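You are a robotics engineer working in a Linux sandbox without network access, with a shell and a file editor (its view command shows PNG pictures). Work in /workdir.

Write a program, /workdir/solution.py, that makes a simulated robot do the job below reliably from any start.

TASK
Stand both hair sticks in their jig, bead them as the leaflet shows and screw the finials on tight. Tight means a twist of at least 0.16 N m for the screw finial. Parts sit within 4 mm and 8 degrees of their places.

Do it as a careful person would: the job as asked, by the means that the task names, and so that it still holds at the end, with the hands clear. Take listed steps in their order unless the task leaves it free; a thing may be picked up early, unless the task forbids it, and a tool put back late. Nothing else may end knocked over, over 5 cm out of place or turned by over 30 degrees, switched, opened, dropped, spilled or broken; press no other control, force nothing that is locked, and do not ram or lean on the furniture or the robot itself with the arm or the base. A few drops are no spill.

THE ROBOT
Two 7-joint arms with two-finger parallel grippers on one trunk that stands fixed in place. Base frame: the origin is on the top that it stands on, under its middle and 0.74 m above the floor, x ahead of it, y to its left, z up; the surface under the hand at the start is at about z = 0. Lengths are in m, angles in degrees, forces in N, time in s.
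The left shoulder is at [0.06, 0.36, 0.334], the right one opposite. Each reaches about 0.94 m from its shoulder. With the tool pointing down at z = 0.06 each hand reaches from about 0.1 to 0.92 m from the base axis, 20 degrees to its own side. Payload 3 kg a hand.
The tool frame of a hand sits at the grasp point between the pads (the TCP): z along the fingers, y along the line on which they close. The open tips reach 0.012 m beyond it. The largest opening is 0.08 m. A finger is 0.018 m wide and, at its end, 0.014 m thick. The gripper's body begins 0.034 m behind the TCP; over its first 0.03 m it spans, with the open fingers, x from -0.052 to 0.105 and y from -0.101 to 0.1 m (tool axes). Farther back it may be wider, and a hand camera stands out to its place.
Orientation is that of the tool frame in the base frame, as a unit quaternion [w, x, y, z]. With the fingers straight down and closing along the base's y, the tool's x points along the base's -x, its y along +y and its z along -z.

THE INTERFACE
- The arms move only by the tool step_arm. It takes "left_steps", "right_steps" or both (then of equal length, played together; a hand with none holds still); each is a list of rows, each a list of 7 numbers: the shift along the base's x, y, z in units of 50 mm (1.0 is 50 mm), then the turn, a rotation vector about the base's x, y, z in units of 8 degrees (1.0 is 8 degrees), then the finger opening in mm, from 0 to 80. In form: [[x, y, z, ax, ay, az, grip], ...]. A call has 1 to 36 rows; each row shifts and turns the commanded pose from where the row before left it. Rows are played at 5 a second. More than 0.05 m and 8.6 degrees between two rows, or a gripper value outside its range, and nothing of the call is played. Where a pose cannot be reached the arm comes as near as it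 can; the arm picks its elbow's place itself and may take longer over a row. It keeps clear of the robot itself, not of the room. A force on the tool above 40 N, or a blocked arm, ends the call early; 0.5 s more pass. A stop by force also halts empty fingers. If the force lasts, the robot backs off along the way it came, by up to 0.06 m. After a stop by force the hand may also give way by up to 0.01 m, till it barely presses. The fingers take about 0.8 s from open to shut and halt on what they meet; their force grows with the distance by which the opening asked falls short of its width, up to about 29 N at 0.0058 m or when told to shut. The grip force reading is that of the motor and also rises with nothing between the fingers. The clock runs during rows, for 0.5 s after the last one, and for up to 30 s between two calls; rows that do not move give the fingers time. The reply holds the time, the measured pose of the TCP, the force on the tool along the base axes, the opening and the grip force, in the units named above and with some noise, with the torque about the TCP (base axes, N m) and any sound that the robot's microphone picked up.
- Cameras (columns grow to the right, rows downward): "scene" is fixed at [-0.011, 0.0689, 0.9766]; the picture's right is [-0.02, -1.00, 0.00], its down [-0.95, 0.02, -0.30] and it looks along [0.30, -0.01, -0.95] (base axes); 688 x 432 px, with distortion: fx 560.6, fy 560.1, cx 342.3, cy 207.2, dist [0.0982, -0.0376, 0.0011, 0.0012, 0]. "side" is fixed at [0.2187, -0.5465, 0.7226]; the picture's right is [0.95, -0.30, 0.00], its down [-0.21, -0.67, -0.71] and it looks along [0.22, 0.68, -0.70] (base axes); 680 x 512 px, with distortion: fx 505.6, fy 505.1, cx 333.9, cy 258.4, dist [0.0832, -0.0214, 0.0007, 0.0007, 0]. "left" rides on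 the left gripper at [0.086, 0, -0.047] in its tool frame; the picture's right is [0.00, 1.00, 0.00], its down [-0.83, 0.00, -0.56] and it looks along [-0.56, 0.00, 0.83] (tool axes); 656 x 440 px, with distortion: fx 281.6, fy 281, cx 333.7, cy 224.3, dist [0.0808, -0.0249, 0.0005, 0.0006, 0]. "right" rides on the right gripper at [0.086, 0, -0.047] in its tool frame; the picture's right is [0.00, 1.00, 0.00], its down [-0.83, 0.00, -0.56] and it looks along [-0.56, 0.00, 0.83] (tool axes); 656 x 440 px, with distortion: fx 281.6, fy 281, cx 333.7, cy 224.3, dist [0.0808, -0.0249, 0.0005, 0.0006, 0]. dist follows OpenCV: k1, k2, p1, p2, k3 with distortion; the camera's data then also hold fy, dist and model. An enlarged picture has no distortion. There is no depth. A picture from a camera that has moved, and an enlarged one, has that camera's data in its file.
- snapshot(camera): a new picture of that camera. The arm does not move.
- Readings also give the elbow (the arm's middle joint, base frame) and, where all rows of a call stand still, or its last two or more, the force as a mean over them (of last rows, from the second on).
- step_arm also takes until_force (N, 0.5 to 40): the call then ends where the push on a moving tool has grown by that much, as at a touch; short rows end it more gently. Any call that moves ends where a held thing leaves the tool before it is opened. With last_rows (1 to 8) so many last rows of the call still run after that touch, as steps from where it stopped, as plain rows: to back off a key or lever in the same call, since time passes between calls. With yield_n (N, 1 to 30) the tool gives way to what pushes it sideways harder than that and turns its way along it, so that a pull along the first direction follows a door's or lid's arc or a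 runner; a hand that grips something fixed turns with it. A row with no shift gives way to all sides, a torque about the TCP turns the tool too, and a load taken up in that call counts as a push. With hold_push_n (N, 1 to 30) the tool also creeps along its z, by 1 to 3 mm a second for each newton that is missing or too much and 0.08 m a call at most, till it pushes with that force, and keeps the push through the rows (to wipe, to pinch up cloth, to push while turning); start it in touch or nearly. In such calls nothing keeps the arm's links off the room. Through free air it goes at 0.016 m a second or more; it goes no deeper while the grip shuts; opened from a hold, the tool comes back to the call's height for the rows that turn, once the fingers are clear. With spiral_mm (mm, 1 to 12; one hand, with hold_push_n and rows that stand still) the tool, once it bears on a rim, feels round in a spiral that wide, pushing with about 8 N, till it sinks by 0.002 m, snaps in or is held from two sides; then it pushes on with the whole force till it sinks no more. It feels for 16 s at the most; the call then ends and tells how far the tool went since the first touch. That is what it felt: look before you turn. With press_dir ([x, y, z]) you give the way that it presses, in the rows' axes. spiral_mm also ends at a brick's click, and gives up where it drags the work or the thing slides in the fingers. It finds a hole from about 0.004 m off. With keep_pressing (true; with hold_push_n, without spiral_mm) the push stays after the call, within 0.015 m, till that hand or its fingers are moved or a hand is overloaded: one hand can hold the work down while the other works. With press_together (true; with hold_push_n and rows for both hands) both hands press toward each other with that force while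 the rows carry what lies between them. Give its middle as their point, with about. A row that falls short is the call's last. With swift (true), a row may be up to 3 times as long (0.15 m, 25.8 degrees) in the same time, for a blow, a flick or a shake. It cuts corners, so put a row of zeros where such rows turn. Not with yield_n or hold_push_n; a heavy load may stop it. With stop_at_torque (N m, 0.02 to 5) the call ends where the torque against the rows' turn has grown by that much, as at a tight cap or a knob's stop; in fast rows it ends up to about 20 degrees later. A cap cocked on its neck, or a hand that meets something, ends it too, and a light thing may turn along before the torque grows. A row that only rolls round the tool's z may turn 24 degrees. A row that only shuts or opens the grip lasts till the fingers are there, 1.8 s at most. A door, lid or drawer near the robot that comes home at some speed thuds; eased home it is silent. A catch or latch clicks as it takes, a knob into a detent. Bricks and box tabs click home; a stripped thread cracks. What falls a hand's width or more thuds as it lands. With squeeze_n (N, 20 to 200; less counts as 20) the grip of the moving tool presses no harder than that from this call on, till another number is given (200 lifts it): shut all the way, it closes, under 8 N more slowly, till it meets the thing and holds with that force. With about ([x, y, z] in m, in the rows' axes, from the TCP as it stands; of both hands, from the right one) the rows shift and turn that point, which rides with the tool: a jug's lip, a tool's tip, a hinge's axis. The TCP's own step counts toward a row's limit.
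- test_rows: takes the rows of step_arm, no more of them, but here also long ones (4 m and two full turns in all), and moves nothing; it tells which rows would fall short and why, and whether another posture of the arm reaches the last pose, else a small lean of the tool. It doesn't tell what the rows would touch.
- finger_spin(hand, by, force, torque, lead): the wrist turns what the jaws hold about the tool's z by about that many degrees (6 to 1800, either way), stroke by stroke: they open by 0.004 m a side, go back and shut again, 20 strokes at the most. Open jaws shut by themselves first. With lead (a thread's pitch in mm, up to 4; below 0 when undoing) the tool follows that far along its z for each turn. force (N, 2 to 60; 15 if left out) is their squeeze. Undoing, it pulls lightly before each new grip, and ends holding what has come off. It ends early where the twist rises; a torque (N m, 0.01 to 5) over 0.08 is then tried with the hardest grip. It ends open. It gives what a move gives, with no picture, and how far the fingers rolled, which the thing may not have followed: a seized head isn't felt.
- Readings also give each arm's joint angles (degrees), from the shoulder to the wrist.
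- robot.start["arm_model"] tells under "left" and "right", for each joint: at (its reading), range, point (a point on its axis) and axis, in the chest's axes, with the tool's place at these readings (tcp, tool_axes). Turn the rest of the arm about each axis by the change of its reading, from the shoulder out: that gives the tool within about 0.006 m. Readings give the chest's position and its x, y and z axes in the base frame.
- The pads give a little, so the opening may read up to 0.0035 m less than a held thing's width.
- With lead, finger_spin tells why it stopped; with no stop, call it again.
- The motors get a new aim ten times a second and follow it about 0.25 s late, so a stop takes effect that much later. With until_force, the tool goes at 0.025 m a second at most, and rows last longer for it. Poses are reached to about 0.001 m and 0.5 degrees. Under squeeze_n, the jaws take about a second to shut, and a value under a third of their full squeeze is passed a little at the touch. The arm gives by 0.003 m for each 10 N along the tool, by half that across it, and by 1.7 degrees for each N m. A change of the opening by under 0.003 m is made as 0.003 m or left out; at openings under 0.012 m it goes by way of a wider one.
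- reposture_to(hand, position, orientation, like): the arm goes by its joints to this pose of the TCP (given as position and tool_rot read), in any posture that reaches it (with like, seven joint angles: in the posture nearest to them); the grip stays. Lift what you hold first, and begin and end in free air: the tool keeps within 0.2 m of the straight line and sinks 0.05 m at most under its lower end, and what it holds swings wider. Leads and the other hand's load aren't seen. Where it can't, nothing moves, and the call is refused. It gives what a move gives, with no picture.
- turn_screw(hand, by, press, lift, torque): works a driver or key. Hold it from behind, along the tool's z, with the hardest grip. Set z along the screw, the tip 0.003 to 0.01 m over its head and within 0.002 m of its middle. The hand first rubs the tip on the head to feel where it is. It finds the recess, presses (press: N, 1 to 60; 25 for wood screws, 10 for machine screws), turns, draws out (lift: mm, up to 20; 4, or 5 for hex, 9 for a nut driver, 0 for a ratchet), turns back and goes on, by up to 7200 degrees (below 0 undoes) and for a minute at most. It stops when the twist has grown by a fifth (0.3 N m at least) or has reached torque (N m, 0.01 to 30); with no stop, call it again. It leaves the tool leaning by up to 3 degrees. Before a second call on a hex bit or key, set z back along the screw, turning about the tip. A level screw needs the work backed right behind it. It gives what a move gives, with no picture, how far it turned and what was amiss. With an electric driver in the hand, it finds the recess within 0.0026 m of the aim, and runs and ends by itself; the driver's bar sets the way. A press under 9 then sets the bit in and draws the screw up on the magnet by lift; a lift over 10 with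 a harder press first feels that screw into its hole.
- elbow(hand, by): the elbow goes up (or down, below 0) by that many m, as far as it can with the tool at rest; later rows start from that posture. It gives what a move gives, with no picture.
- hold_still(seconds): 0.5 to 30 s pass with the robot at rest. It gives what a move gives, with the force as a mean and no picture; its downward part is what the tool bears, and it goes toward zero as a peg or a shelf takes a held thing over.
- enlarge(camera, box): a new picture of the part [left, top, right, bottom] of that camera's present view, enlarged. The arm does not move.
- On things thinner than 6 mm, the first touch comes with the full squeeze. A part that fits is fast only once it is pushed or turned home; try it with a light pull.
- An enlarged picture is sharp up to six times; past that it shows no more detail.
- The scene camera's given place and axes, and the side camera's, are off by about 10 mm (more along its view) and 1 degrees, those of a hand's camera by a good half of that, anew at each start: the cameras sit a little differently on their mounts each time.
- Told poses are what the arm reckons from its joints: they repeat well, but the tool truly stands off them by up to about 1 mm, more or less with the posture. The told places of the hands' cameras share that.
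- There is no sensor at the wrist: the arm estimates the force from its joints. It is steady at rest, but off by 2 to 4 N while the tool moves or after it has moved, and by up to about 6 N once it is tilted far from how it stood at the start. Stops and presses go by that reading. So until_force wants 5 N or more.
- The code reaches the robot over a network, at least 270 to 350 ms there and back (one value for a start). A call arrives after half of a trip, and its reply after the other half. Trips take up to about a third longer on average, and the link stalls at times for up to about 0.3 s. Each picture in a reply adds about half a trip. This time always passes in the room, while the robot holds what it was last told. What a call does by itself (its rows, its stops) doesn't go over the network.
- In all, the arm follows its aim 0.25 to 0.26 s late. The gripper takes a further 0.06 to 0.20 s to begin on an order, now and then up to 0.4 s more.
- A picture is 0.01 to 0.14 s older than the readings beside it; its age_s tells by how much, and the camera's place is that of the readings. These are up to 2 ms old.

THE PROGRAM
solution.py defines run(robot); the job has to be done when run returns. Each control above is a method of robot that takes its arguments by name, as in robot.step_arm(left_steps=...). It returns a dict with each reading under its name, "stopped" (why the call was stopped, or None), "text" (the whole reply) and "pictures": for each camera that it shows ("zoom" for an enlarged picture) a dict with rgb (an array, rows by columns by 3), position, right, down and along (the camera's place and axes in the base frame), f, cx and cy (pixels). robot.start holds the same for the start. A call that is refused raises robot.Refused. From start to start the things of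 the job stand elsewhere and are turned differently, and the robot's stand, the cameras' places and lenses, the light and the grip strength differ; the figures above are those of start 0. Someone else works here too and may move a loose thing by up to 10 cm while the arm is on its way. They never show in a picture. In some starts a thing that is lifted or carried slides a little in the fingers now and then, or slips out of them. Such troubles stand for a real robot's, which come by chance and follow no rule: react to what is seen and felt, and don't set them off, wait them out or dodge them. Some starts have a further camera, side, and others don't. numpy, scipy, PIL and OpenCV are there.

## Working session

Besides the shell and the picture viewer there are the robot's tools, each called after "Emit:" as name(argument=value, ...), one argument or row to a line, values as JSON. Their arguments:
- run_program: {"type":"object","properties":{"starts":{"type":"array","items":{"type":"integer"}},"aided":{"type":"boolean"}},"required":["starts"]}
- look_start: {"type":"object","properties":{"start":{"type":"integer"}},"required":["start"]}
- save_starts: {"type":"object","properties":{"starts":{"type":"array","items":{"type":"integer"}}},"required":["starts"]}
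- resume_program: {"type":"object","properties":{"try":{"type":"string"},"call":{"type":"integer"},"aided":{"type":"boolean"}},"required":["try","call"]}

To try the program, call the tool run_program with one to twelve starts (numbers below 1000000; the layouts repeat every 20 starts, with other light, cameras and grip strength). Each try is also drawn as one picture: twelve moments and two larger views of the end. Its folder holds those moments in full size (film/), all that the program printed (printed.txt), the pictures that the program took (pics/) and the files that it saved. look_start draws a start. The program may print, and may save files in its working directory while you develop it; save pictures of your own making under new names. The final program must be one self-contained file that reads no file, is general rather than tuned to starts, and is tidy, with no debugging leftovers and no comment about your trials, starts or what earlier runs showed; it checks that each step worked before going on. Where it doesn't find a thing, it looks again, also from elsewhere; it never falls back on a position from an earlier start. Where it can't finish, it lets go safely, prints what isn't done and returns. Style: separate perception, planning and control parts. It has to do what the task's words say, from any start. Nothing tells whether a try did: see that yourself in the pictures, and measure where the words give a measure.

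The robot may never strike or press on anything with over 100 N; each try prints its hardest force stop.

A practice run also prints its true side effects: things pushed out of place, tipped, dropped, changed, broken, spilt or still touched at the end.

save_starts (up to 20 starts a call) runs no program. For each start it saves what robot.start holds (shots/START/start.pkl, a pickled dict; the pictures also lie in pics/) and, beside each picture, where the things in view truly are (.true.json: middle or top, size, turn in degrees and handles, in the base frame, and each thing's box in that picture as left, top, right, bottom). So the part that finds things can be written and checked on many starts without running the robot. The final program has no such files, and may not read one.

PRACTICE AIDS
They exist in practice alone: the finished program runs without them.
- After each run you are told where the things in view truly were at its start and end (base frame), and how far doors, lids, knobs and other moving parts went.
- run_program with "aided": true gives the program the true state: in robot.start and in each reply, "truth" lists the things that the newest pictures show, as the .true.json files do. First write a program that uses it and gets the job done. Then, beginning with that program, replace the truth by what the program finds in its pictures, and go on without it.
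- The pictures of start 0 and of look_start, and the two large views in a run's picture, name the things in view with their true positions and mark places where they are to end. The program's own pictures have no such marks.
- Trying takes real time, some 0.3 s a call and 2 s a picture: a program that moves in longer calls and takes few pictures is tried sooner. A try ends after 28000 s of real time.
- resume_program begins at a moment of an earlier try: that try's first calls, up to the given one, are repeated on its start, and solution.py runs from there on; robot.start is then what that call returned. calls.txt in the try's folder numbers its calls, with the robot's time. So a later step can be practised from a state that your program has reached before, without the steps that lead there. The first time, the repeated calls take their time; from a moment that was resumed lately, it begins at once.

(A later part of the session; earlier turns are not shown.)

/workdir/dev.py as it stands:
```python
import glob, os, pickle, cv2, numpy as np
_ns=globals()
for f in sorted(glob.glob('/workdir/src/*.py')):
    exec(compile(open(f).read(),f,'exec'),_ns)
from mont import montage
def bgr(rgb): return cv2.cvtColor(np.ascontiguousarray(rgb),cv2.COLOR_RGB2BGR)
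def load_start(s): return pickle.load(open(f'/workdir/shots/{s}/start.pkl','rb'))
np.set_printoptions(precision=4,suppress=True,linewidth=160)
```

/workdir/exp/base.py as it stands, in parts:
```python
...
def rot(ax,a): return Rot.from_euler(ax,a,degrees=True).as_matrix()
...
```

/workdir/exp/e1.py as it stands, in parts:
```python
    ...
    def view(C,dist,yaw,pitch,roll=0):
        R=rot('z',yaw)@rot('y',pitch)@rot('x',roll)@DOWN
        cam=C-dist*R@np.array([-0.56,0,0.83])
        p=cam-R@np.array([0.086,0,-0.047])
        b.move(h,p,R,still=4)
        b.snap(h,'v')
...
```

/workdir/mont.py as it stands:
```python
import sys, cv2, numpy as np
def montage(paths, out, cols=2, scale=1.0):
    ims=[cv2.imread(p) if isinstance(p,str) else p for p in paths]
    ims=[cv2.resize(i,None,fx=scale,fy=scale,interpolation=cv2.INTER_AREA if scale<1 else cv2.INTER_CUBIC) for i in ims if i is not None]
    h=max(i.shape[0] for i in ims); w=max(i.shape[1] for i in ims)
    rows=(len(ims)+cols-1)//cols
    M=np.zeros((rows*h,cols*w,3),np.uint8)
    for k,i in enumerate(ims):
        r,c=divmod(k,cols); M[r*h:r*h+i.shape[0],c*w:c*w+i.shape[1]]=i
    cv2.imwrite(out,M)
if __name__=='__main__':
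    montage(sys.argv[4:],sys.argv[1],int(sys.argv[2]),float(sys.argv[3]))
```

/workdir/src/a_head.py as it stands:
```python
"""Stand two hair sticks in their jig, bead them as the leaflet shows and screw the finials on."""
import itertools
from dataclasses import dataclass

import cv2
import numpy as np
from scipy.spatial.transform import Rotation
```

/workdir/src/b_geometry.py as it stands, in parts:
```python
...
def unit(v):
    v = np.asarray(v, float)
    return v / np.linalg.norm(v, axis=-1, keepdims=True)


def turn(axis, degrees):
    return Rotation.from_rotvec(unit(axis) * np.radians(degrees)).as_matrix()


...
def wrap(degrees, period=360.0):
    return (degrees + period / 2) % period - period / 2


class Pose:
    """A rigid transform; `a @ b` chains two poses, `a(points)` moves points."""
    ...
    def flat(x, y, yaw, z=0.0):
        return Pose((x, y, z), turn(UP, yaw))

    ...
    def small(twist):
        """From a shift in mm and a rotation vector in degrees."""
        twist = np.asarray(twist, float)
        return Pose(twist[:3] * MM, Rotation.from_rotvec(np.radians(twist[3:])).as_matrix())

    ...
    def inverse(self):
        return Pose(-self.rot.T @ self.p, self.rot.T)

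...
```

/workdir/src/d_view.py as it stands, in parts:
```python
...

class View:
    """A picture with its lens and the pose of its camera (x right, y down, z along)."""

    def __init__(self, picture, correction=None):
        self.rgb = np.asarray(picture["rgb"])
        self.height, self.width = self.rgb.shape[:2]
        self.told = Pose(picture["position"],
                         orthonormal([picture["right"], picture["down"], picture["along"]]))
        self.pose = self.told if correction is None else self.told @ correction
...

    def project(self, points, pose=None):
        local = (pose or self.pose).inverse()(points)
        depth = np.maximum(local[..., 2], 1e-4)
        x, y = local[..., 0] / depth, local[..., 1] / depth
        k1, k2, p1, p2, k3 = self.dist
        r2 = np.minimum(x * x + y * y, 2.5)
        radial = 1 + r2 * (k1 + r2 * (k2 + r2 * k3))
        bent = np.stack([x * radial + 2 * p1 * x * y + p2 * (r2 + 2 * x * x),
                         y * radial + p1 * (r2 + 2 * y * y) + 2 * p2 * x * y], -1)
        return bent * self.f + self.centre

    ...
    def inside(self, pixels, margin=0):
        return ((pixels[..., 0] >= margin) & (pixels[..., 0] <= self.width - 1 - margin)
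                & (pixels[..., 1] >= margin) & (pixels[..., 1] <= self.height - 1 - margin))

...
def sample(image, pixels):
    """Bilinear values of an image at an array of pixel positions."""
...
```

View /workdir/tmp/m.png

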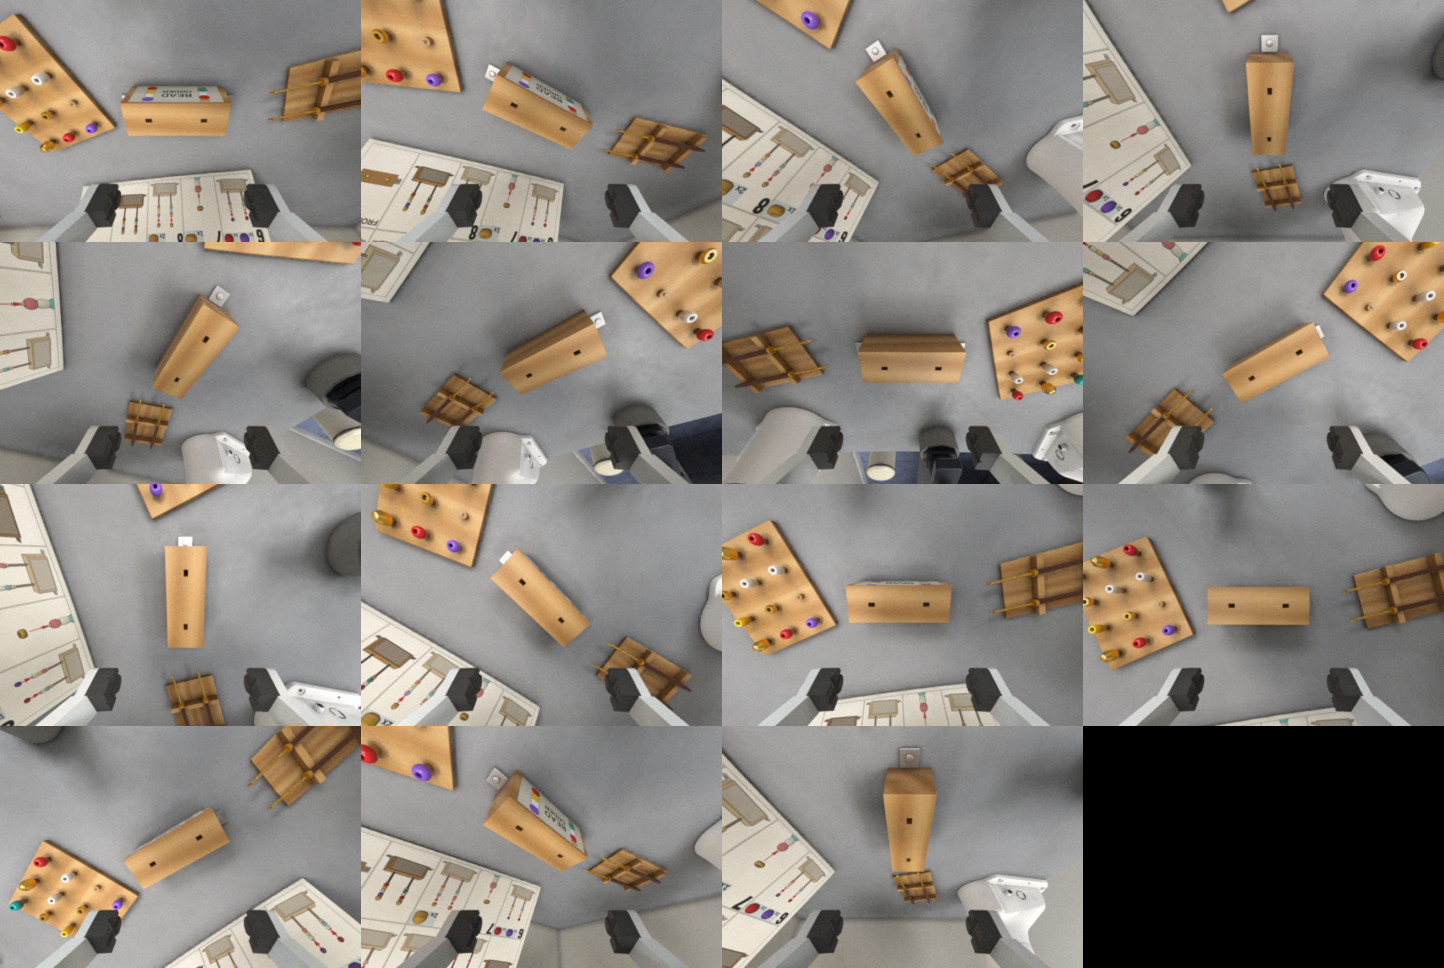

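```bash
cd /workdir; cat > meas.py <<'E'
from dev import *
def edges(view,px,nrm,reach,step=0.5,sigma=None):
    t=np.arange(-reach-1,reach+1.01,step)
    tan=np.stack([-nrm[:,1],nrm[:,0]],-1)
    prof=sum(sample(view.smooth,px[:,None]+t[None,:,None]*nrm[:,None]+s*tan[:,None]) for s in(-1.5,0,1.5))/3
    g=np.linalg.norm(prof[:,2:]-prof[:,:-2],axis=-1)/(2*step); t=t[1:-1]
    w=g*np.exp(-0.5*(t/(sigma or reach))**2)
    pk=np.zeros_like(g,bool); pk[:,1:-1]=(g[:,1:-1]>=g[:,2:])&(g[:,1:-1]>g[:,:-2])
    k=np.clip(np.argmax(w*pk,1),1,len(t)-2); i=np.arange(len(px))
    a,b,c=g[i,k-1],g[i,k],g[i,k+1]
    off=t[k]+step*np.clip(0.5*(a-c)/np.minimum(a-2*b+c,-1e-6),-1,1)
    return off,b*pk[i,k]
def seg(a,b,n,trim=0.1):
    a,b=np.array(a,float),np.array(b,float); s=np.linspace(trim,1-trim,n)[:,None]
    return a+s*(b-a),np.tile(unit(b-a),(n,1))
def cat(L): return np.concatenate([l[0] for l in L]),np.concatenate([l[1] for l in L])
def fit(views,model,x,reaches,prior=None,minstr=2.0,verbose=True):
    """model(x,i)->(points,tangents,camera pose)"""
    x=np.array(x,float); x0=x.copy()
    for reach in reaches:
        obs=[]
        for i,v in enumerate(views):
            P,T,cp=model(x,i); px=v.project(P,cp); d=unit(v.project(P+1e-4*T,cp)-px); n=np.stack([d[:,1],-d[:,0]],-1)
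            off,s=edges(v,px,n,reach); ok=(s>minstr)&v.inside(px,3)
            obs.append((px+off[:,None]*n,n,ok))
        def res(x):
            out=[]
            for i,v in enumerate(views):
                P,T,cp=model(x,i); e,n,ok=obs[i]
                out.append((((v.project(P,cp)-e)*n).sum(1))[ok])
            return np.concatenate(out)
        for it in range(3):
            r=res(x); J=np.stack([(res(x+1e-3*e)-r)/1e-3 for e in np.eye(len(x))],1)
            c=max(0.3,reach/5); w=1/(1+(r/c)**2)
            A=J.T@(J*w[:,None]); b=-J.T@(w*r)
            Pm=np.diag(1/np.array(prior,float)**2) if prior is not None else 1e-6*np.eye(len(x))
            x=x+np.linalg.solve(A+Pm,b-Pm@(x-x0))
    r=res(x)
    if verbose: print('n',len(r),'med',np.median(abs(r)),'rms',np.sqrt(np.mean(np.minimum(r**2,4))))
    return x
def draw(v,P,cp=None,col=(0,255,0),up=1):
    im=cv2.resize(bgr(v.rgb),None,fx=up,fy=up,interpolation=cv2.INTER_CUBIC)
    for u in (v.project(P,cp)+0.5)*up-0.5:
        if np.all(abs(u)<1e4): cv2.circle(im,tuple(np.round(u*16).astype(int)),12,col,-1,cv2.LINE_AA,4)
    return im
def q2R(q): return Rotation.from_quat([q[1],q[2],q[3],q[0]]).as_matrix()
E
python3 - <<'E'
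from meas import *
L=pickle.load(open('runs/004_start0/log.pkl','rb'))
V=[View(l[3]) for l in L[:15]]
def rect(cx,a,b,z,n,m):
    c=[(cx-a/2,-b/2,z),(cx+a/2,-b/2,z),(cx+a/2,b/2,z),(cx-a/2,b/2,z)]
    return [seg(c[k],c[(k+1)%4],(n,m)[k%2],0.2 if n<6 else 0.05) for k in range(4)]
def model(x,i):
    X,Y,yaw,Lx,W,H,S,a,b=x[:9]
    P,T=cat(rect(0,Lx,W,H,24,10)+rect(-S/2,a,b,H,4,3)+rect(S/2,a,b,H,4,3))
    o=Pose.flat(X*MM,Y*MM,yaw)
    cp=V[i].told@Pose.small(x[9:15])
    if len(x)>15: cp=cp@Pose.small(x[15+6*i:21+6*i])
    return o(P*MM),T@o.rot.T,cp
x=np.array([295,85,90,130,46,70,70,8.5,5.5]+[0]*6,float)
x=fit(V,model,x,[14,12,10,8,6,4,3,2,2]); print(x)
montage([draw(V[i],model(x,i)[0],model(x,i)[2],up=2)[200:700,350:950] for i in(0,3,6,8,11,14)],'tmp/m.png',3,0.8)
x2=fit(V,model,np.r_[x,np.zeros(90)],[3,2,2],prior=[100]*15+[0.1,0.1,0.1,0.02,0.02,0.02]*15); print(x2[:15]); print(x2[15:].reshape(-1,6))
E
```

```text
n 1288 med 0.1420842964064778 rms 0.5659740009917692
[285.0721  84.1959  90.0388 144.3744  57.2338  65.6952  72.8373   9.1756   5.9719   1.1169  -4.6438  -9.3891  -0.2297  -0.0948  -0.0207]
n 1291 med 0.1265444982261744 rms 0.5593150356434375
[285.063   84.1774  90.0918 144.8366  57.4274  65.7006  73.071    9.2216   5.9895   0.916   -4.6723 -10.1513  -0.2365  -0.0473  -0.0673]
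[[-0.001  -0.0469 -0.0036  0.0075 -0.0004  0.0003]
 [-0.0113  0.0136 -0.0065 -0.0026 -0.0022  0.0004]
 [-0.0359  0.0304  0.002  -0.0051 -0.006   0.0003]
 [ 0.0206  0.0002  0.0011  0.      0.0036 -0.0001]
 [ 0.0027  0.013  -0.0053 -0.0024  0.0006 -0.0001]
 [ 0.0144  0.017   0.0013 -0.0028  0.0024  0.0006]
 [-0.0106 -0.0093 -0.0064  0.0012 -0.0017 -0.0004]
 [-0.0117 -0.0306 -0.0019  0.0051 -0.0019  0.    ]
 [ 0.0059  0.0004 -0.0032  0.      0.001   0.0001]
 [ 0.02    0.0143 -0.0009 -0.0024  0.0033  0.0004]
 [-0.0083  0.0018  0.004  -0.0002 -0.0014 -0.0004]
 [-0.021  -0.0118  0.0083  0.002  -0.0037  0.0002]
 [ 0.0217  0.0218  0.0068 -0.0035  0.0036 -0.0001]
 [-0.0042 -0.0169  0.0004  0.0032 -0.0006 -0.001 ]
 [ 0.0188  0.0029  0.0038  0.0001  0.0033 -0.0001]]
```

View /workdir/tmp/m.png

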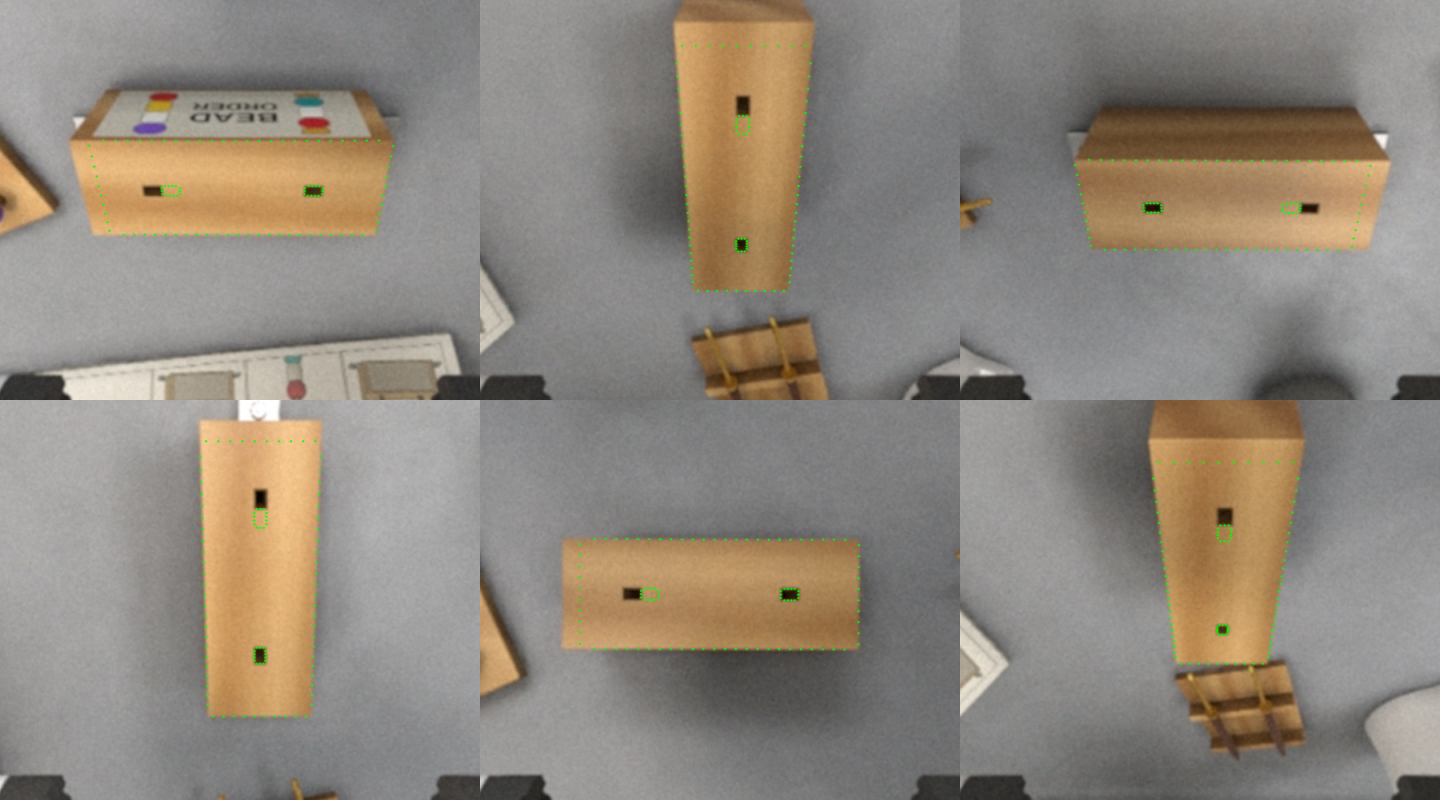

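```bash
cd /workdir; cat > tmp/j.py <<'E'
from meas import *
L=pickle.load(open('runs/004_start0/log.pkl','rb'))
V=[View(l[3]) for l in L[:15]]
def rect(cx,a,b,z,n,m):
    c=[(cx-a/2,-b/2,z),(cx+a/2,-b/2,z),(cx+a/2,b/2,z),(cx-a/2,b/2,z)]
    return [seg(c[k],c[(k+1)%4],(n,m)[k%2],0.2 if n<6 else 0.05) for k in range(4)]
def model(x,i):
    X,Y,yaw,Lx,W,H,S,a,b=x[:9]
    P,T=cat(rect(0,Lx,W,H,24,10)+rect(-S/2,a,b,H,4,3)+rect(S/2,a,b,H,4,3))
    o=Pose.flat(X*MM,Y*MM,yaw)
    cp=V[i].told@Pose.small(x[9:15])
    if len(x)>15: cp=cp@Pose.small(x[15+6*i:21+6*i])
    return o(P*MM),T@o.rot.T,cp
x=np.array([285,80,90,152,57,66,81,8.8,5.8,1,-4.6,-9,-.2,-.1,0],float)
x=fit(V,model,x,[4,3,3,2,2]); print(x)
x2=fit(V,model,np.r_[x,np.zeros(90)],[3,2,2],prior=[100]*15+[0.1,0.1,0.1,0.02,0.02,0.02]*15); print(x2[:15]); print(x2[15:].reshape(-1,6).std(0))
for i in range(15):
    def m(y,k):
        return model(np.r_[x[:9],y],i)
    print(fit([V[i]],m,x[9:15],[2,2],verbose=False)-x[9:15])
E
PYTHONPATH=. python3 tmp/j.py
```

```text
Traceback (most recent call last):
  File "/workdir/tmp/j.py", line 1, in <module>
    from meas import *
  File "/workdir/meas.py", line 1, in <module>
    from dev import *
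  File "/workdir/dev.py", line 1, in <module>
    import glob, os, pickle, cv2, numpy as np
ModuleNotFoundError: No module named 'cv2'
```

```bash
cd /workdir; echo $PYTHONPATH; python3 < tmp/j.py
```

```text
n 1436 med 0.13290881853551256 rms 0.3725012574861062
[284.882   79.3318  89.7598 157.6556  58.7607  65.4823  84.2961   9.4576   6.1727   1.6565  -4.4502 -15.5065  -0.1596  -0.2194   0.2108]
n 1438 med 0.10916550355654327 rms 0.36154153145420487
[284.888   79.3146  89.8262 157.7847  58.8255  65.4827  84.3735   9.4607   6.1889   1.4658  -4.4425 -15.7208  -0.1585  -0.1753   0.1496]
[0.0187 0.027  0.0059 0.0045 0.0032 0.0005]
[ 1.4411 -0.5841  0.0209 -0.0979 -0.3231 -0.0105]
[ 0.966  -0.2296 -0.076  -0.072  -0.2344 -0.0163]
[-1.4621 -0.5275  0.6674 -0.1297  0.2692  0.2026]
[-1.723  -0.0907  0.3617 -0.0219  0.4262  0.2452]
[-1.1359 -0.4001  0.1934 -0.1229  0.2511  0.0591]
[-0.3419 -0.7528  0.1606 -0.1867  0.0974  0.0283]
[-0.9845 -1.3161  0.1437 -0.2997  0.2039 -0.0034]
[-0.8495 -0.4439 -0.2275 -0.0786  0.1898  0.0415]
[-2.2666  0.641  -0.2757  0.1534  0.5497  0.1419]
[ 0.3154  3.4906 -0.0671  0.7731 -0.0244  0.1455]
[ 1.5489  1.8575  0.2854  0.4331 -0.3611  0.0691]
[ 2.1888  3.626   0.3716  0.8513 -0.509   0.0398]
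[ 3.7312  0.7488  0.6007  0.157  -0.8285 -0.0413]
[-0.3149 -1.5176  0.3288 -0.3167  0.0506 -0.2494]
[ 0.2893  0.6933  0.5604  0.1396 -0.0509 -0.1416]
```

```bash
cd /workdir; python3 - <<'E'
from meas import *
import json
# colour statistics over the 20 starts, and board-frame layout
def truth(s):
    T={}
    for f in glob.glob(f'shots/{s}/pics/*.true.json'):
        for t in json.load(open(f))['things']: T[(t['name'],tuple(t['centre']))]=t
    return list(T.values())
for s in (0,2,7,14):
    T=truth(s); b=[t for t in T if t['name']=='bead board'][0]
    P=Pose.flat(b['centre'][0],b['centre'][1],b['yaw']).inverse()
    print(s,sorted([(tuple(np.round(P(t['centre'])[:2]*1000).astype(int).tolist()),t['name'][:6]) for t in T if t['name'][-4:] in('bead','nial')]))
for s in (0,3,4,18):
    T=truth(s); b=[t for t in T if t['name']=='stick rest'][0]
    P=Pose.flat(b['centre'][0],b['centre'][1],b['yaw']).inverse()
    print(s,[P(t['centre'])*1000 for t in T if t['name']=='hair stick'])
print([t for t in truth(12) if t['name']=='leaflet'])
print(set(t['name'] for s in range(20) for t in truth(s)))
for s in range(20):
    d=load_start(s)
    out=[]
    for c in ('scene','side','left','right'):
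        im=d['pictures'][c]['rgb'].astype(float)+8
        a=np.log(im[...,0]/im[...,1]); b=np.log(im[...,2]/im[...,1])
        ma,mb=np.median(a),np.median(b)
        w=((a-ma)>0.15)&((b-mb)<-0.25)
        out.append('%5.2f %5.2f %3d | %4.2f %5.2f'%(ma,mb,np.median(im),np.median(a[w]-ma) if w.any() else 0,np.median(b[w]-mb) if w.any() else 0))
    print(s,'   '.join(out))
E
```

```text
0 [((-50, -72), 'round '), ((-50, -24), 'barrel'), ((-50, 72), 'round '), ((-1, 72), 'round '), ((0, -72), 'screw '), ((0, -24), 'barrel'), ((0, 24), 'spacer'), ((49, -24), 'spacer'), ((50, -72), 'round '), ((50, 24), 'barrel'), ((50, 72), 'screw ')]
2 [((-50, -73), 'round '), ((-50, -24), 'barrel'), ((-50, 72), 'round '), ((0, -72), 'screw '), ((0, -24), 'barrel'), ((0, 24), 'spacer'), ((0, 72), 'round '), ((50, -72), 'round '), ((50, -24), 'spacer'), ((50, 24), 'barrel'), ((50, 72), 'screw ')]
7 [((-51, -72), 'round '), ((-50, -24), 'barrel'), ((-50, 73), 'round '), ((-1, -24), 'barrel'), ((0, -72), 'screw '), ((0, 24), 'spacer'), ((0, 72), 'round '), ((49, -72), 'round '), ((49, 72), 'screw '), ((50, -24), 'spacer'), ((50, 24), 'barrel')]
14 [((-50, -24), 'barrel'), ((-50, 72), 'round '), ((-49, -72), 'round '), ((0, 24), 'spacer'), ((0, 72), 'round '), ((1, -72), 'screw '), ((1, -24), 'barrel'), ((50, 25), 'barrel'), ((50, 72), 'screw '), ((51, -71), 'round '), ((51, -23), 'spacer')]
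0 [array([ 16.074 , -25.0125,  25.    ]), array([17.165 , 25.4237, 25.    ])]
3 [array([ 17.1165, -25.613 ,  25.    ]), array([16.8627, 24.4264, 25.    ])]
4 [array([ 16.0601, -25.1411,  25.    ]), array([16.8322, 24.833 , 25.    ])]
18 [array([ 16.2935, -25.269 ,  25.    ]), array([16.8274, 25.3345, 25.    ])]
[{'name': 'leaflet', 'centre': [0.614, 0.496, 0.133], 'size': [0.42, 0.193, 0.265], 'yaw': -94.0, 'tilt': 0, 'foot_top_z': [0.0, 0.265], 'box': [132, 150, 542, 404]}, {'name': 'leaflet', 'centre': [0.584, -0.275, 0.133], 'size': [0.42, 0.193, 0.265], 'yaw': -90.0, 'tilt': 0, 'foot_top_z': [0.0, 0.265], 'box': [-8, 209, 23, 248]}]
{'snap pearl', 'barrel bead', 'spacer bead', 'hair stick', 'screw finial', 'bead board', 'leaflet', 'round bead', 'stick rest'}
0  0.03 -0.03 159 | 0.24 -0.38    0.03 -0.01 161 | 0.23 -0.39    0.03 -0.06 148 | 0.22 -0.38    0.03 -0.06 180 | 0.22 -0.51
1 -0.03  0.01 139 | 0.24 -0.38   -0.01  0.01 166 | 0.24 -0.38    0.02 -0.03 165 | 0.21 -0.39    0.02 -0.05 170 | 0.24 -0.36
2  0.06 -0.03 132 | 0.26 -0.39    0.01  0.05 159 | 0.24 -0.37    0.05 -0.05 164 | 0.22 -0.38   -0.01 -0.02 178 | 0.24 -0.35
3  0.01  0.02 121 | 0.25 -0.36   -0.02  0.00 155 | 0.23 -0.35    0.02  0.01 162 | 0.22 -0.40    0.01  0.00 172 | 0.24 -0.35
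4  0.04 -0.03 147 | 0.22 -0.35    0.02 -0.04 172 | 0.24 -0.41    0.04 -0.04 153 | 0.22 -0.34    0.05 -0.08 149 | 0.22 -0.55
5  0.02  0.01 159 | 0.25 -0.39   -0.01  0.06 142 | 0.24 -0.38    0.07 -0.04 186 | 0.20 -0.71    0.05  0.00 118 | 0.00  0.00
6  0.07 -0.04 173 | 0.24 -0.40    0.05 -0.04 165 | 0.23 -0.37    0.09 -0.09 147 | 0.22 -0.31    0.09 -0.08 157 | 0.00  0.00
7 -0.04  0.00 163 | 0.24 -0.37    0.00 -0.02 137 | 0.26 -0.41    0.02 -0.05 150 | 0.22 -0.37   -0.02 -0.02 163 | 0.24 -0.36
8 -0.03 -0.02 162 | 0.23 -0.34    0.01  0.00 147 | 0.26 -0.39    0.01 -0.07 193 | 0.22 -0.38    0.01 -0.02 152 | 0.24 -0.36
9  0.05 -0.02 162 | 0.24 -0.37    0.03 -0.02 127 | 0.26 -0.40    0.02 -0.05 138 | 0.22 -0.43    0.03 -0.05 139 | 0.26 -0.37
10  0.04 -0.02 166 | 0.24 -0.40    0.12 -0.06 147 | 0.24 -0.38    0.02 -0.04 181 | 0.22 -0.38    0.15 -0.12 185 | 0.23 -0.33
11  0.03  0.00 149 | 0.25 -0.39    0.00  0.00 144 | 0.26 -0.41    0.02 -0.02 148 | 0.22 -0.36    0.04 -0.04 155 | 0.24 -0.35
12  0.07 -0.02 180 | 0.25 -0.40    0.03 -0.01 154 | 0.23 -0.34    0.05  0.01 177 | 0.21 -0.32    0.06 -0.05 173 | 0.33 -0.32
13  0.06 -0.01 150 | 0.24 -0.37    0.06 -0.01 148 | 0.25 -0.39    0.02 -0.04 169 | 0.22 -0.39    0.05 -0.04 205 | 0.22 -0.42
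14  0.02  0.03 162 | 0.24 -0.38    0.00 -0.01 148 | 0.24 -0.39    0.04 -0.05 142 | 0.23 -0.32   -0.04 -0.02 169 | 0.22 -0.50
15  0.07 -0.06 147 | 0.24 -0.38    0.09 -0.08 144 | 0.25 -0.39    0.03 -0.07 171 | 0.22 -0.34    0.12 -0.11 164 | 0.24 -0.37
16  0.02  0.02 159 | 0.25 -0.39    0.06 -0.03 161 | 0.25 -0.41    0.05 -0.05 169 | 0.22 -0.35    0.04 -0.05 129 | 0.25 -0.37
17  0.00  0.01 151 | 0.25 -0.39    0.05 -0.03 210 | 0.23 -0.35    0.02 -0.03 133 | 0.22 -0.31   -0.00 -0.00 181 | 0.21 -0.34
18  0.03  0.02 164 | 0.23 -0.36    0.04 -0.01 157 | 0.24 -0.41    0.02 -0.03 173 | 0.22 -0.37    0.07 -0.06 178 | 0.26 -0.36
19 -0.01  0.06 159 | 0.23 -0.35    0.01  0.04 146 | 0.25 -0.39   -0.00  0.03 141 | 0.23 -0.32    0.00  0.02 167 | 0.18 -0.28
```

```bash
cd /workdir; cat > src/c_kit.py <<'E'


# ======================================================================================
# The kit: sizes of its parts and the order that the leaflet gives
# ======================================================================================

# Jig frame: x along the block, z up from the table.
JIG_LENGTH, JIG_WIDTH, JIG_HEIGHT = 150 * MM, 56 * MM, 65 * MM
SLOT_PITCH, SLOT_LENGTH, SLOT_WIDTH = 80 * MM, 9 * MM, 6 * MM

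# Bead board frame: y along its longer side.
BOARD_WIDTH, BOARD_LENGTH, BOARD_HEIGHT = 150 * MM, 190 * MM, 12 * MM
PEG_HEIGHT = 20 * MM
PEGS = np.array([(x, y, 0) for x in (-50, 0, 50) for y in (-72, -24, 24, 72)]) * MM + UP * PEG_HEIGHT

# Stick rest frame: x along the sticks, toward their rods.
REST_LENGTH, REST_WIDTH, REST_HEIGHT = 150 * MM, 100 * MM, 8 * MM
RAIL_HEIGHT = 22 * MM
E
cat > src/e_search.py <<'E'


# ======================================================================================
# Perception: searching a picture for the jig, the bead board and the stick rest
# ======================================================================================

def area_points(length, width, z, step=14 * MM):
    xs = np.linspace(-length / 2, length / 2, int(length / step) + 1)
    ys = np.linspace(-width / 2, width / 2, int(width / step) + 1)
    return np.array([(x, y, z) for x in xs for y in ys])


def border_points(length, width, z, step=14 * MM):
    points = area_points(length, width, z, step)
    return points[(abs(points[:, 0]) > length / 2 - 1e-6) | (abs(points[:, 1]) > width / 2 - 1e-6)]


class Probe:
    """Reads a view's colour cues at the points of a thing, for many flat poses at once."""

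    def __init__(self, view, poses):
        self.view = view
        self.poses = poses

    def read(self, image, points):
        x, y, yaw = self.poses.T[:, :, None]
        c, s = np.cos(np.radians(yaw)), np.sin(np.radians(yaw))
        px, py, pz = np.asarray(points).T
        world = np.stack([x + c * px - s * py, y + s * px + c * py, 0 * x + pz], -1)
        pixels = self.view.project(world)
        return sample(image, pixels) * self.view.inside(pixels)

    def warm(self, points):
        return self.read(self.view.warm, points)

    def darker(self, points, beside):
        """0 to 1 for each point: how much darker it is than both its neighbours."""
        light = self.view.light
        around = np.minimum(self.read(light, points + beside), self.read(light, points - beside))
        return np.clip((around - self.read(light, points)) / 0.4, 0, 1)

    def plate(self, length, width, height):
        """-1 to 1: wood inside the outline of a block and none round it."""
        inner = np.concatenate([area_points(length - 8 * MM, width - 8 * MM, height),
                                border_points(length - 8 * MM, width - 8 * MM, height)])
        outer = border_points(length + 12 * MM, width + 12 * MM, 0.0)
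        round_it = np.minimum(self.warm(outer), self.warm(outer + UP * height))
        return self.warm(inner).mean(-1) - round_it.mean(-1)


def jig_score(probe):
    slots = np.array([(side * SLOT_PITCH / 2, 0, JIG_HEIGHT) for side in (-1, 1)])
    dark = np.minimum(probe.darker(slots, 11 * MM * EX), probe.darker(slots, 10 * MM * EY))
    return 0.7 * probe.plate(JIG_LENGTH, JIG_WIDTH, JIG_HEIGHT) + 0.3 * dark.mean(-1)


def board_score(probe):
    beads = np.sort(probe.read(probe.view.unlike_wood, PEGS + 7 * MM * UP), -1)[:, -3:]
    return 0.85 * probe.plate(BOARD_WIDTH, BOARD_LENGTH, BOARD_HEIGHT) + 0.15 * beads.mean(-1)


def rest_score(probe):
    blades = np.array([(x, y, 26) for x in range(-66, 30, 12) for y in (-25, 25)]) * MM
    dark = probe.darker(blades, 12 * MM * EY)
    return 0.7 * probe.plate(REST_LENGTH, REST_WIDTH, REST_HEIGHT) + 0.3 * dark.mean(-1)


SEARCHES = {"jig": (jig_score, JIG_HEIGHT), "board": (board_score, BOARD_HEIGHT),
            "rest": (rest_score, REST_HEIGHT)}


def search(view, name, near=None, radius=0.15):
    """Where a view may show the named thing: (score, pose) pairs, the best first."""
    score, height = SEARCHES[name]
    spots = area_points(0.7, 2.0, height, 10 * MM) + 0.35 * EX
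    if near is not None:
        spots = spots[np.linalg.norm(spots[:, :2] - near[:2], axis=1) < radius]
    pixels = view.project(spots)
    spots = spots[view.inside(pixels) & (sample(view.warm, pixels) > 0.5)][:, :2]
    if not len(spots):
        return []
    poses = np.array([(*spot, yaw) for spot in spots for yaw in range(0, 180, 12)])
    scores = np.concatenate([score(Probe(view, part)) for part in np.array_split(poses, len(poses) // 4000 + 1)])
    steps = np.array(list(itertools.product(range(-2, 3), repeat=3)), float)
    found = []
    for _ in range(5):
        seed = poses[np.argmax(scores)]
        scores[np.linalg.norm(poses[:, :2] - seed[:2], axis=1) < 0.03] = -1
        best = np.array([seed, seed + (0, 0, 180)])
        for size in (4.0, 2.0, 1.0):
            tried = (best[:, None] + steps * (size * MM, size * MM, size)).reshape(-1, 3)
            values = score(Probe(view, tried))
            best = tried[np.argsort(-values)[:4]]
        found.append((float(values.max()), Pose.flat(*best[0])))
    return sorted(found, key=lambda pair: -pair[0])
E
python3 - <<'E'
import re
s=open('/workdir/src/d_view.py').read()
s=s.replace('''    def project(self, points, pose=None):''','''    @cached_property
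    def logs(self):
        """Log colours, balanced on the grey of the table."""
        logs = np.log(self.smooth + 8)
        tint = (logs - logs[..., 1:2])[::4, ::4].reshape(-1, 3)
        grey = tint[abs(tint).max(1) < 0.18]
        return logs - (np.median(grey, 0) if len(grey) > 0.05 * len(tint) else 0)

    @cached_property
    def light(self):
        return np.ascontiguousarray(self.logs[..., 1])

    @cached_property
    def chroma(self):
        """Log red over green and log blue over green."""
        return np.ascontiguousarray(self.logs[..., ::2] - self.logs[..., 1:2])

    @cached_property
    def warm(self):
        red, blue = self.chroma.transpose(2, 0, 1)
        return np.clip((red - blue - 0.18) / 0.2, 0, 1)

    @cached_property
    def unlike_wood(self):
        return np.clip(np.linalg.norm(self.chroma - WOOD_CHROMA, axis=-1) / 0.5, 0, 1)

    def project(self, points, pose=None):''')
s=s.replace('class View:','WOOD_CHROMA = np.float32([0.25, -0.40])\n\n\nclass View:')
open('/workdir/src/d_view.py','w').write(s)
s=open('/workdir/src/a_head.py').read()
s=s.replace('from dataclasses import dataclass\n','from dataclasses import dataclass\nfrom functools import cached_property\n')
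open('/workdir/src/a_head.py','w').write(s)
E
cat >> dev.py <<'E'
import json
def truth(s):
    T={}
    for f in glob.glob(f'/workdir/shots/{s}/pics/*.true.json'):
        for t in json.load(open(f))['things']: T[(t['name'],tuple(t['centre']))]=t
    return list(T.values())
def true_layout(s):
    T=truth(s); out={}
    st=[t for t in T if t['name']=='hair stick']
    yaw=st[0]['yaw']-90; c=np.mean([t['centre'] for t in st],0)
    out['rest']=Pose.flat(c[0],c[1],yaw)@Pose((-0.0165,0,0))
    f=[t for t in T if t['name']=='screw finial']; b=[t for t in T if t['name']=='barrel bead']
    yaw=b[0]['yaw']; P=[t['centre'] for t in T if t['name']=='round bead']
    c=np.mean(P,0)+turn(UP,yaw)@np.array([0.0125,0,0]); out['board']=Pose.flat(c[0],c[1],yaw)
    l=[t for t in T if t['name']=='leaflet'][0]; out['leaflet']=Pose.flat(l['centre'][0],l['centre'][1],l['yaw'])
    return out
E
python3 - <<'E'
from dev import *
import time
J={}
for s in range(20):
    d=load_start(s); TL=true_layout(s); t=time.time(); line=''
    for c in('scene','side'):
        v=View(d['pictures'][c])
        for n in('board','rest','jig'):
            f=search(v,n)
            if not f: line+=' none |'; continue
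            sc,p=f[0]; others=[a for a,b in f if np.linalg.norm(b.p-p.p)>0.05]+[0]
            if n in TL: line+=' %.2f/%.2f %3.0f %4.0f|'%(sc,max(others),1000*np.linalg.norm(p.p-TL[n].p),wrap(p.yaw-TL[n].yaw,360 if n=='rest' else 180))
            else:
                line+=' %.2f/%.2f %.3f %.3f %3.0f||'%(sc,max(others),p.p[0],p.p[1],p.yaw%180); J.setdefault(s,[]).append((sc,p.p[0],p.p[1],p.yaw%180))
    print('%2d'%s,line,'%.1f'%(time.time()-t))
pickle.dump(J,open('tmp/jigs.pkl','wb'))
E
```

```text
 0  0.98/0.62  11    1| 0.99/0.61  11   -0| 1.00/0.63 0.294 0.085  90|| 0.98/0.60  10   -0| 0.93/0.63  18    1| 1.00/0.64 0.277 0.085  90|| 1.4
 1  0.97/0.62  22    1| 0.86/0.60  45    1| 0.98/0.58 0.224 0.057  89|| 0.98/0.58  13    1| 0.99/0.60  11    0| 1.00/0.63 0.242 0.021  90|| 1.3
 2  0.97/0.61  17    0| 0.91/0.59  30    1| 0.99/0.66 0.264 -0.014  89|| 0.98/0.62   8   -1| 1.00/0.62   8   -0| 1.00/0.63 0.280 -0.025  90|| 1.3
 3  0.98/0.56  22    0| 0.58/0.53 427  -17| 0.99/0.57 0.256 0.043  89|| 0.98/0.59  10   -1| 0.98/0.61  10    1| 1.00/0.65 0.230 0.022  91|| 1.3
 4  0.98/0.59  17    0| 1.00/0.59  16   -2| 1.00/0.60 0.271 0.021  89|| 0.98/0.60   8   -1| 0.97/0.65  14   -1| 1.00/0.66 0.293 0.032  89|| 1.2
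 5  0.96/0.67  17    1| 0.93/0.66  23   -1| 0.99/0.69 0.226 0.042  89|| 0.98/0.60   5   -1| 1.00/0.60   3   -2| 1.00/0.66 0.236 0.031  90|| 1.3
 6  0.98/0.58  17   -2| 0.95/0.64   9   -1| 0.99/0.67 0.275 0.467  89|| 0.62/0.00 513   89| 0.67/0.45  56    2| 0.74/0.62 0.069 0.597  81|| 1.3
 7  0.98/0.61   4    1| 0.99/0.58   6    0| 1.00/0.57 0.282 -0.017  90|| 0.98/0.61  13   -1| 0.89/0.62  20    1| 0.99/0.65 0.291 -0.009  90|| 1.2
 8  0.97/0.00  10   -2| 1.00/0.61   6   -1| 1.00/0.60 0.288 -0.025  90|| 0.98/0.58   3    0| 0.89/0.57   9    1| 0.91/0.64 0.288 -0.019  90|| 1.2
 9  0.97/0.59  38    1| 0.97/0.59  40    0| 1.00/0.65 0.223 0.065  90|| 0.97/0.61   6   -0| 0.87/0.61   4   -2| 0.99/0.58 0.238 0.033  89|| 1.3
10  0.97/0.60  20    0| 0.84/0.58  25    0| 0.88/0.67 0.307 0.080  88|| 0.98/0.61  12   -1| 0.98/0.61  17    1| 1.00/0.64 0.298 0.073  90|| 1.2
11  0.98/0.57   2   -1| 1.00/0.61  10   -1| 1.00/0.63 0.292 -0.022  90|| 0.96/0.57  20   -1| 0.95/0.58  28   -1| 1.00/0.67 0.284 -0.045  90|| 1.2
12  0.91/0.68  31    0| 0.67/0.63  40    0| 0.86/0.73 0.274 0.163 169|| 0.94/0.68   6    1| 0.98/0.60   7    0| 0.99/0.60 0.289 0.477  90|| 1.4
13  0.98/0.60   6    1| 1.00/0.59   8   -1| 1.00/0.58 0.287 0.073  89|| 0.98/0.56  11    1| 0.95/0.59  16    0| 1.00/0.64 0.291 0.070  90|| 1.3
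14  0.96/0.60  14   -1| 0.96/0.56  14   -1| 0.97/0.59 0.243 0.020  90|| 0.97/0.57   3    0| 0.88/0.58  13    1| 0.97/0.62 0.231 0.032  91|| 1.3
15  0.98/0.56  17   -1| 0.99/0.62  13   -0| 1.00/0.64 0.230 -0.010  89|| 0.97/0.54   4   -0| 0.70/0.59  12   -0| 1.00/0.73 0.229 -0.020  91|| 1.3
16  0.98/0.61  19   -1| 0.99/0.61  10   -1| 1.00/0.62 0.232 0.044  89|| 0.97/0.58   7   -1| 0.90/0.61  17   -0| 0.99/0.67 0.234 0.037  92|| 1.3
17  0.96/0.64   7    1| 0.83/0.61  11   -1| 0.91/0.58 0.276 0.085  91|| 0.89/0.67  51    0| 0.58/0.50 460 -156| 0.77/0.66 0.228 -0.350   8|| 1.4
18  0.98/0.60  27    1| 0.99/0.63  27   -2| 1.00/0.58 0.275 0.002  91|| 0.96/0.57   5   -2| 0.78/0.66   8    2| 0.95/0.75 0.281 -0.017  89|| 1.2
19  0.95/0.57  22    0| 0.95/0.59  24   -2| 0.99/0.60 0.213 0.029  90|| 0.97/0.61  15    1| 0.91/0.58  20   -3| 0.99/0.69 0.223 0.035  90|| 1.3
```

```bash
cd /workdir; python3 - <<'E'
from dev import *
J=pickle.load(open('tmp/jigs.pkl','rb'))
JIG={}
for s in range(20):
    c=[j for j in J[s] if j[0]>0.87]; JIG[s]=np.average([j[1:3] for j in c],0,weights=[1,3][:len(c)] if len(c)==2 else None)
    TL=true_layout(s); j=JIG[s]; l=TL['leaflet']
    corners=l(np.array([[-.21,-.0965,0],[.21,-.0965,0]]))
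    b=TL['board'](PEGS); li=l.inverse()
    print(s,j,'rest',TL['rest'].p[:2]-j,'board',TL['board'].p[:2]-j,'leaf',l.p[:2]-j,'front x-jig',corners[:,0]-j[0],'peg gap %.3f'%(-li(b)[:,1].max()-.0965))
pickle.dump(JIG,open('tmp/jigxy.pkl','wb'))
ims=[]
for s in (0,9,14,12,5,6):
    d=load_start(s); v=View(d['pictures']['scene' if s in(9,14,0) else 'side'])
    xs=np.arange(1.0,-0.3,-0.003); ys=np.arange(1.1,-0.9,-0.003)
    P=np.stack([*np.meshgrid(xs,ys,indexing='ij'),np.zeros((len(xs),len(ys)))],-1)
    px=v.project(P); im=bgr((sample(v.smooth,px)*v.inside(px)[...,None]).astype(np.uint8))
    for x in np.arange(-0.2,1,0.2): r=int((1.0-x)/.003); cv2.line(im,(0,r),(700,r),(0,200,0),1); cv2.putText(im,'%.1f'%x,(0,r),0,.4,(0,0,255))
    for y in np.arange(-0.8,1.1,0.2): c=int((1.1-y)/.003); cv2.line(im,(c,0),(c,700),(0,200,0),1); cv2.putText(im,'%.1f'%y,(c,10),0,.4,(0,0,255))
    cv2.putText(im,str(s),(30,40),0,1,(0,0,255),2)
    ims.append(im)
montage(ims,'tmp/m.png',2,1)
E
```

```text
0 [0.2812 0.085 ] rest [-0.023   0.2489] board [-0.0002 -0.2319] leaf [ 0.3087 -0.029 ] front x-jig [0.1806 0.2463] peg gap 0.158
1 [0.2375 0.03  ] rest [0.0312 0.262 ] board [-0.0954 -0.2135] leaf [0.2995 0.111 ] front x-jig [0.1851 0.2217] peg gap 0.238
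2 [ 0.276  -0.0223] rest [0.0736 0.2619] board [ 0.0889 -0.2067] leaf [ 0.341  -0.0267] front x-jig [0.2408 0.2482] peg gap 0.082
3 [0.2365 0.0273] rest [0.1139 0.2312] board [ 0.0365 -0.1966] leaf [0.3135 0.0937] front x-jig [0.1991 0.2357] peg gap 0.120
4 [0.2875 0.0293] rest [-0.0296  0.2639] board [-0.0781 -0.1917] leaf [ 0.2705 -0.0983] front x-jig [0.1324 0.2198] peg gap 0.177
5 [0.2335 0.0338] rest [-0.1064  0.1292] board [ 0.0384 -0.2061] leaf [0.2375 0.1282] front x-jig [0.1161 0.1673] peg gap 0.067
6 [0.275 0.467] rest [-0.0688  0.2939] board [ 0.0155 -0.2268] leaf [ 0.297 -0.033] front x-jig [0.2502 0.1557] peg gap 0.047
7 [ 0.2888 -0.011 ] rest [-0.0122  0.2371] board [ 0.0511 -0.2106] leaf [0.3382 0.05  ] front x-jig [0.2381 0.2454] peg gap 0.108
8 [ 0.288  -0.0205] rest [-0.0694  0.1859] board [ 0.0301 -0.2536] leaf [0.271  0.0985] front x-jig [0.1496 0.2008] peg gap 0.099
9 [0.2342 0.041 ] rest [0.0638 0.1839] board [ 0.0385 -0.2516] leaf [ 0.3058 -0.    ] front x-jig [0.2317 0.1878] peg gap 0.061
10 [0.3002 0.0748] rest [-0.0321  0.213 ] board [-0.0597 -0.2363] leaf [0.2528 0.0672] front x-jig [0.202  0.1147] peg gap 0.072
11 [ 0.286  -0.0393] rest [-0.0194  0.2947] board [ 0.0511 -0.2078] leaf [ 0.304  -0.0347] front x-jig [0.1896 0.2262] peg gap 0.087
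12 [0.289 0.477] rest [-0.1379  0.2244] board [-0.0091 -0.1975] leaf [0.325 0.019] front x-jig [0.2434 0.2141] peg gap 0.144
13 [0.29   0.0708] rest [-0.0444  0.2357] board [-0.0978 -0.1949] leaf [0.273  0.1092] front x-jig [0.1448 0.2105] peg gap 0.236
14 [0.234 0.029] rest [0.0219 0.2367] board [ 0.0489 -0.2504] leaf [ 0.311 -0.093] front x-jig [0.2408 0.1896] peg gap 0.059
15 [ 0.2293 -0.0175] rest [0.1243 0.1217] board [ 0.1109 -0.2037] leaf [0.3437 0.0245] front x-jig [0.2546 0.24  ] peg gap 0.048
16 [0.2335 0.0388] rest [0.0524 0.1979] board [ 0.1015 -0.2264] leaf [0.3245 0.0332] front x-jig [0.228 0.228] peg gap 0.045
17 [0.276 0.085] rest [-0.0523  0.1588] board [ 0.0353 -0.2502] leaf [ 0.281 -0.106] front x-jig [0.1596 0.2108] peg gap 0.085
18 [ 0.2795 -0.0123] rest [0.0135 0.2312] board [ 0.0275 -0.2079] leaf [ 0.2675 -0.0577] front x-jig [0.1821 0.1601] peg gap 0.056
19 [0.2205 0.0335] rest [0.1273 0.2115] board [ 0.0206 -0.2051] leaf [0.3315 0.0145] front x-jig [0.2313 0.2387] peg gap 0.134
```

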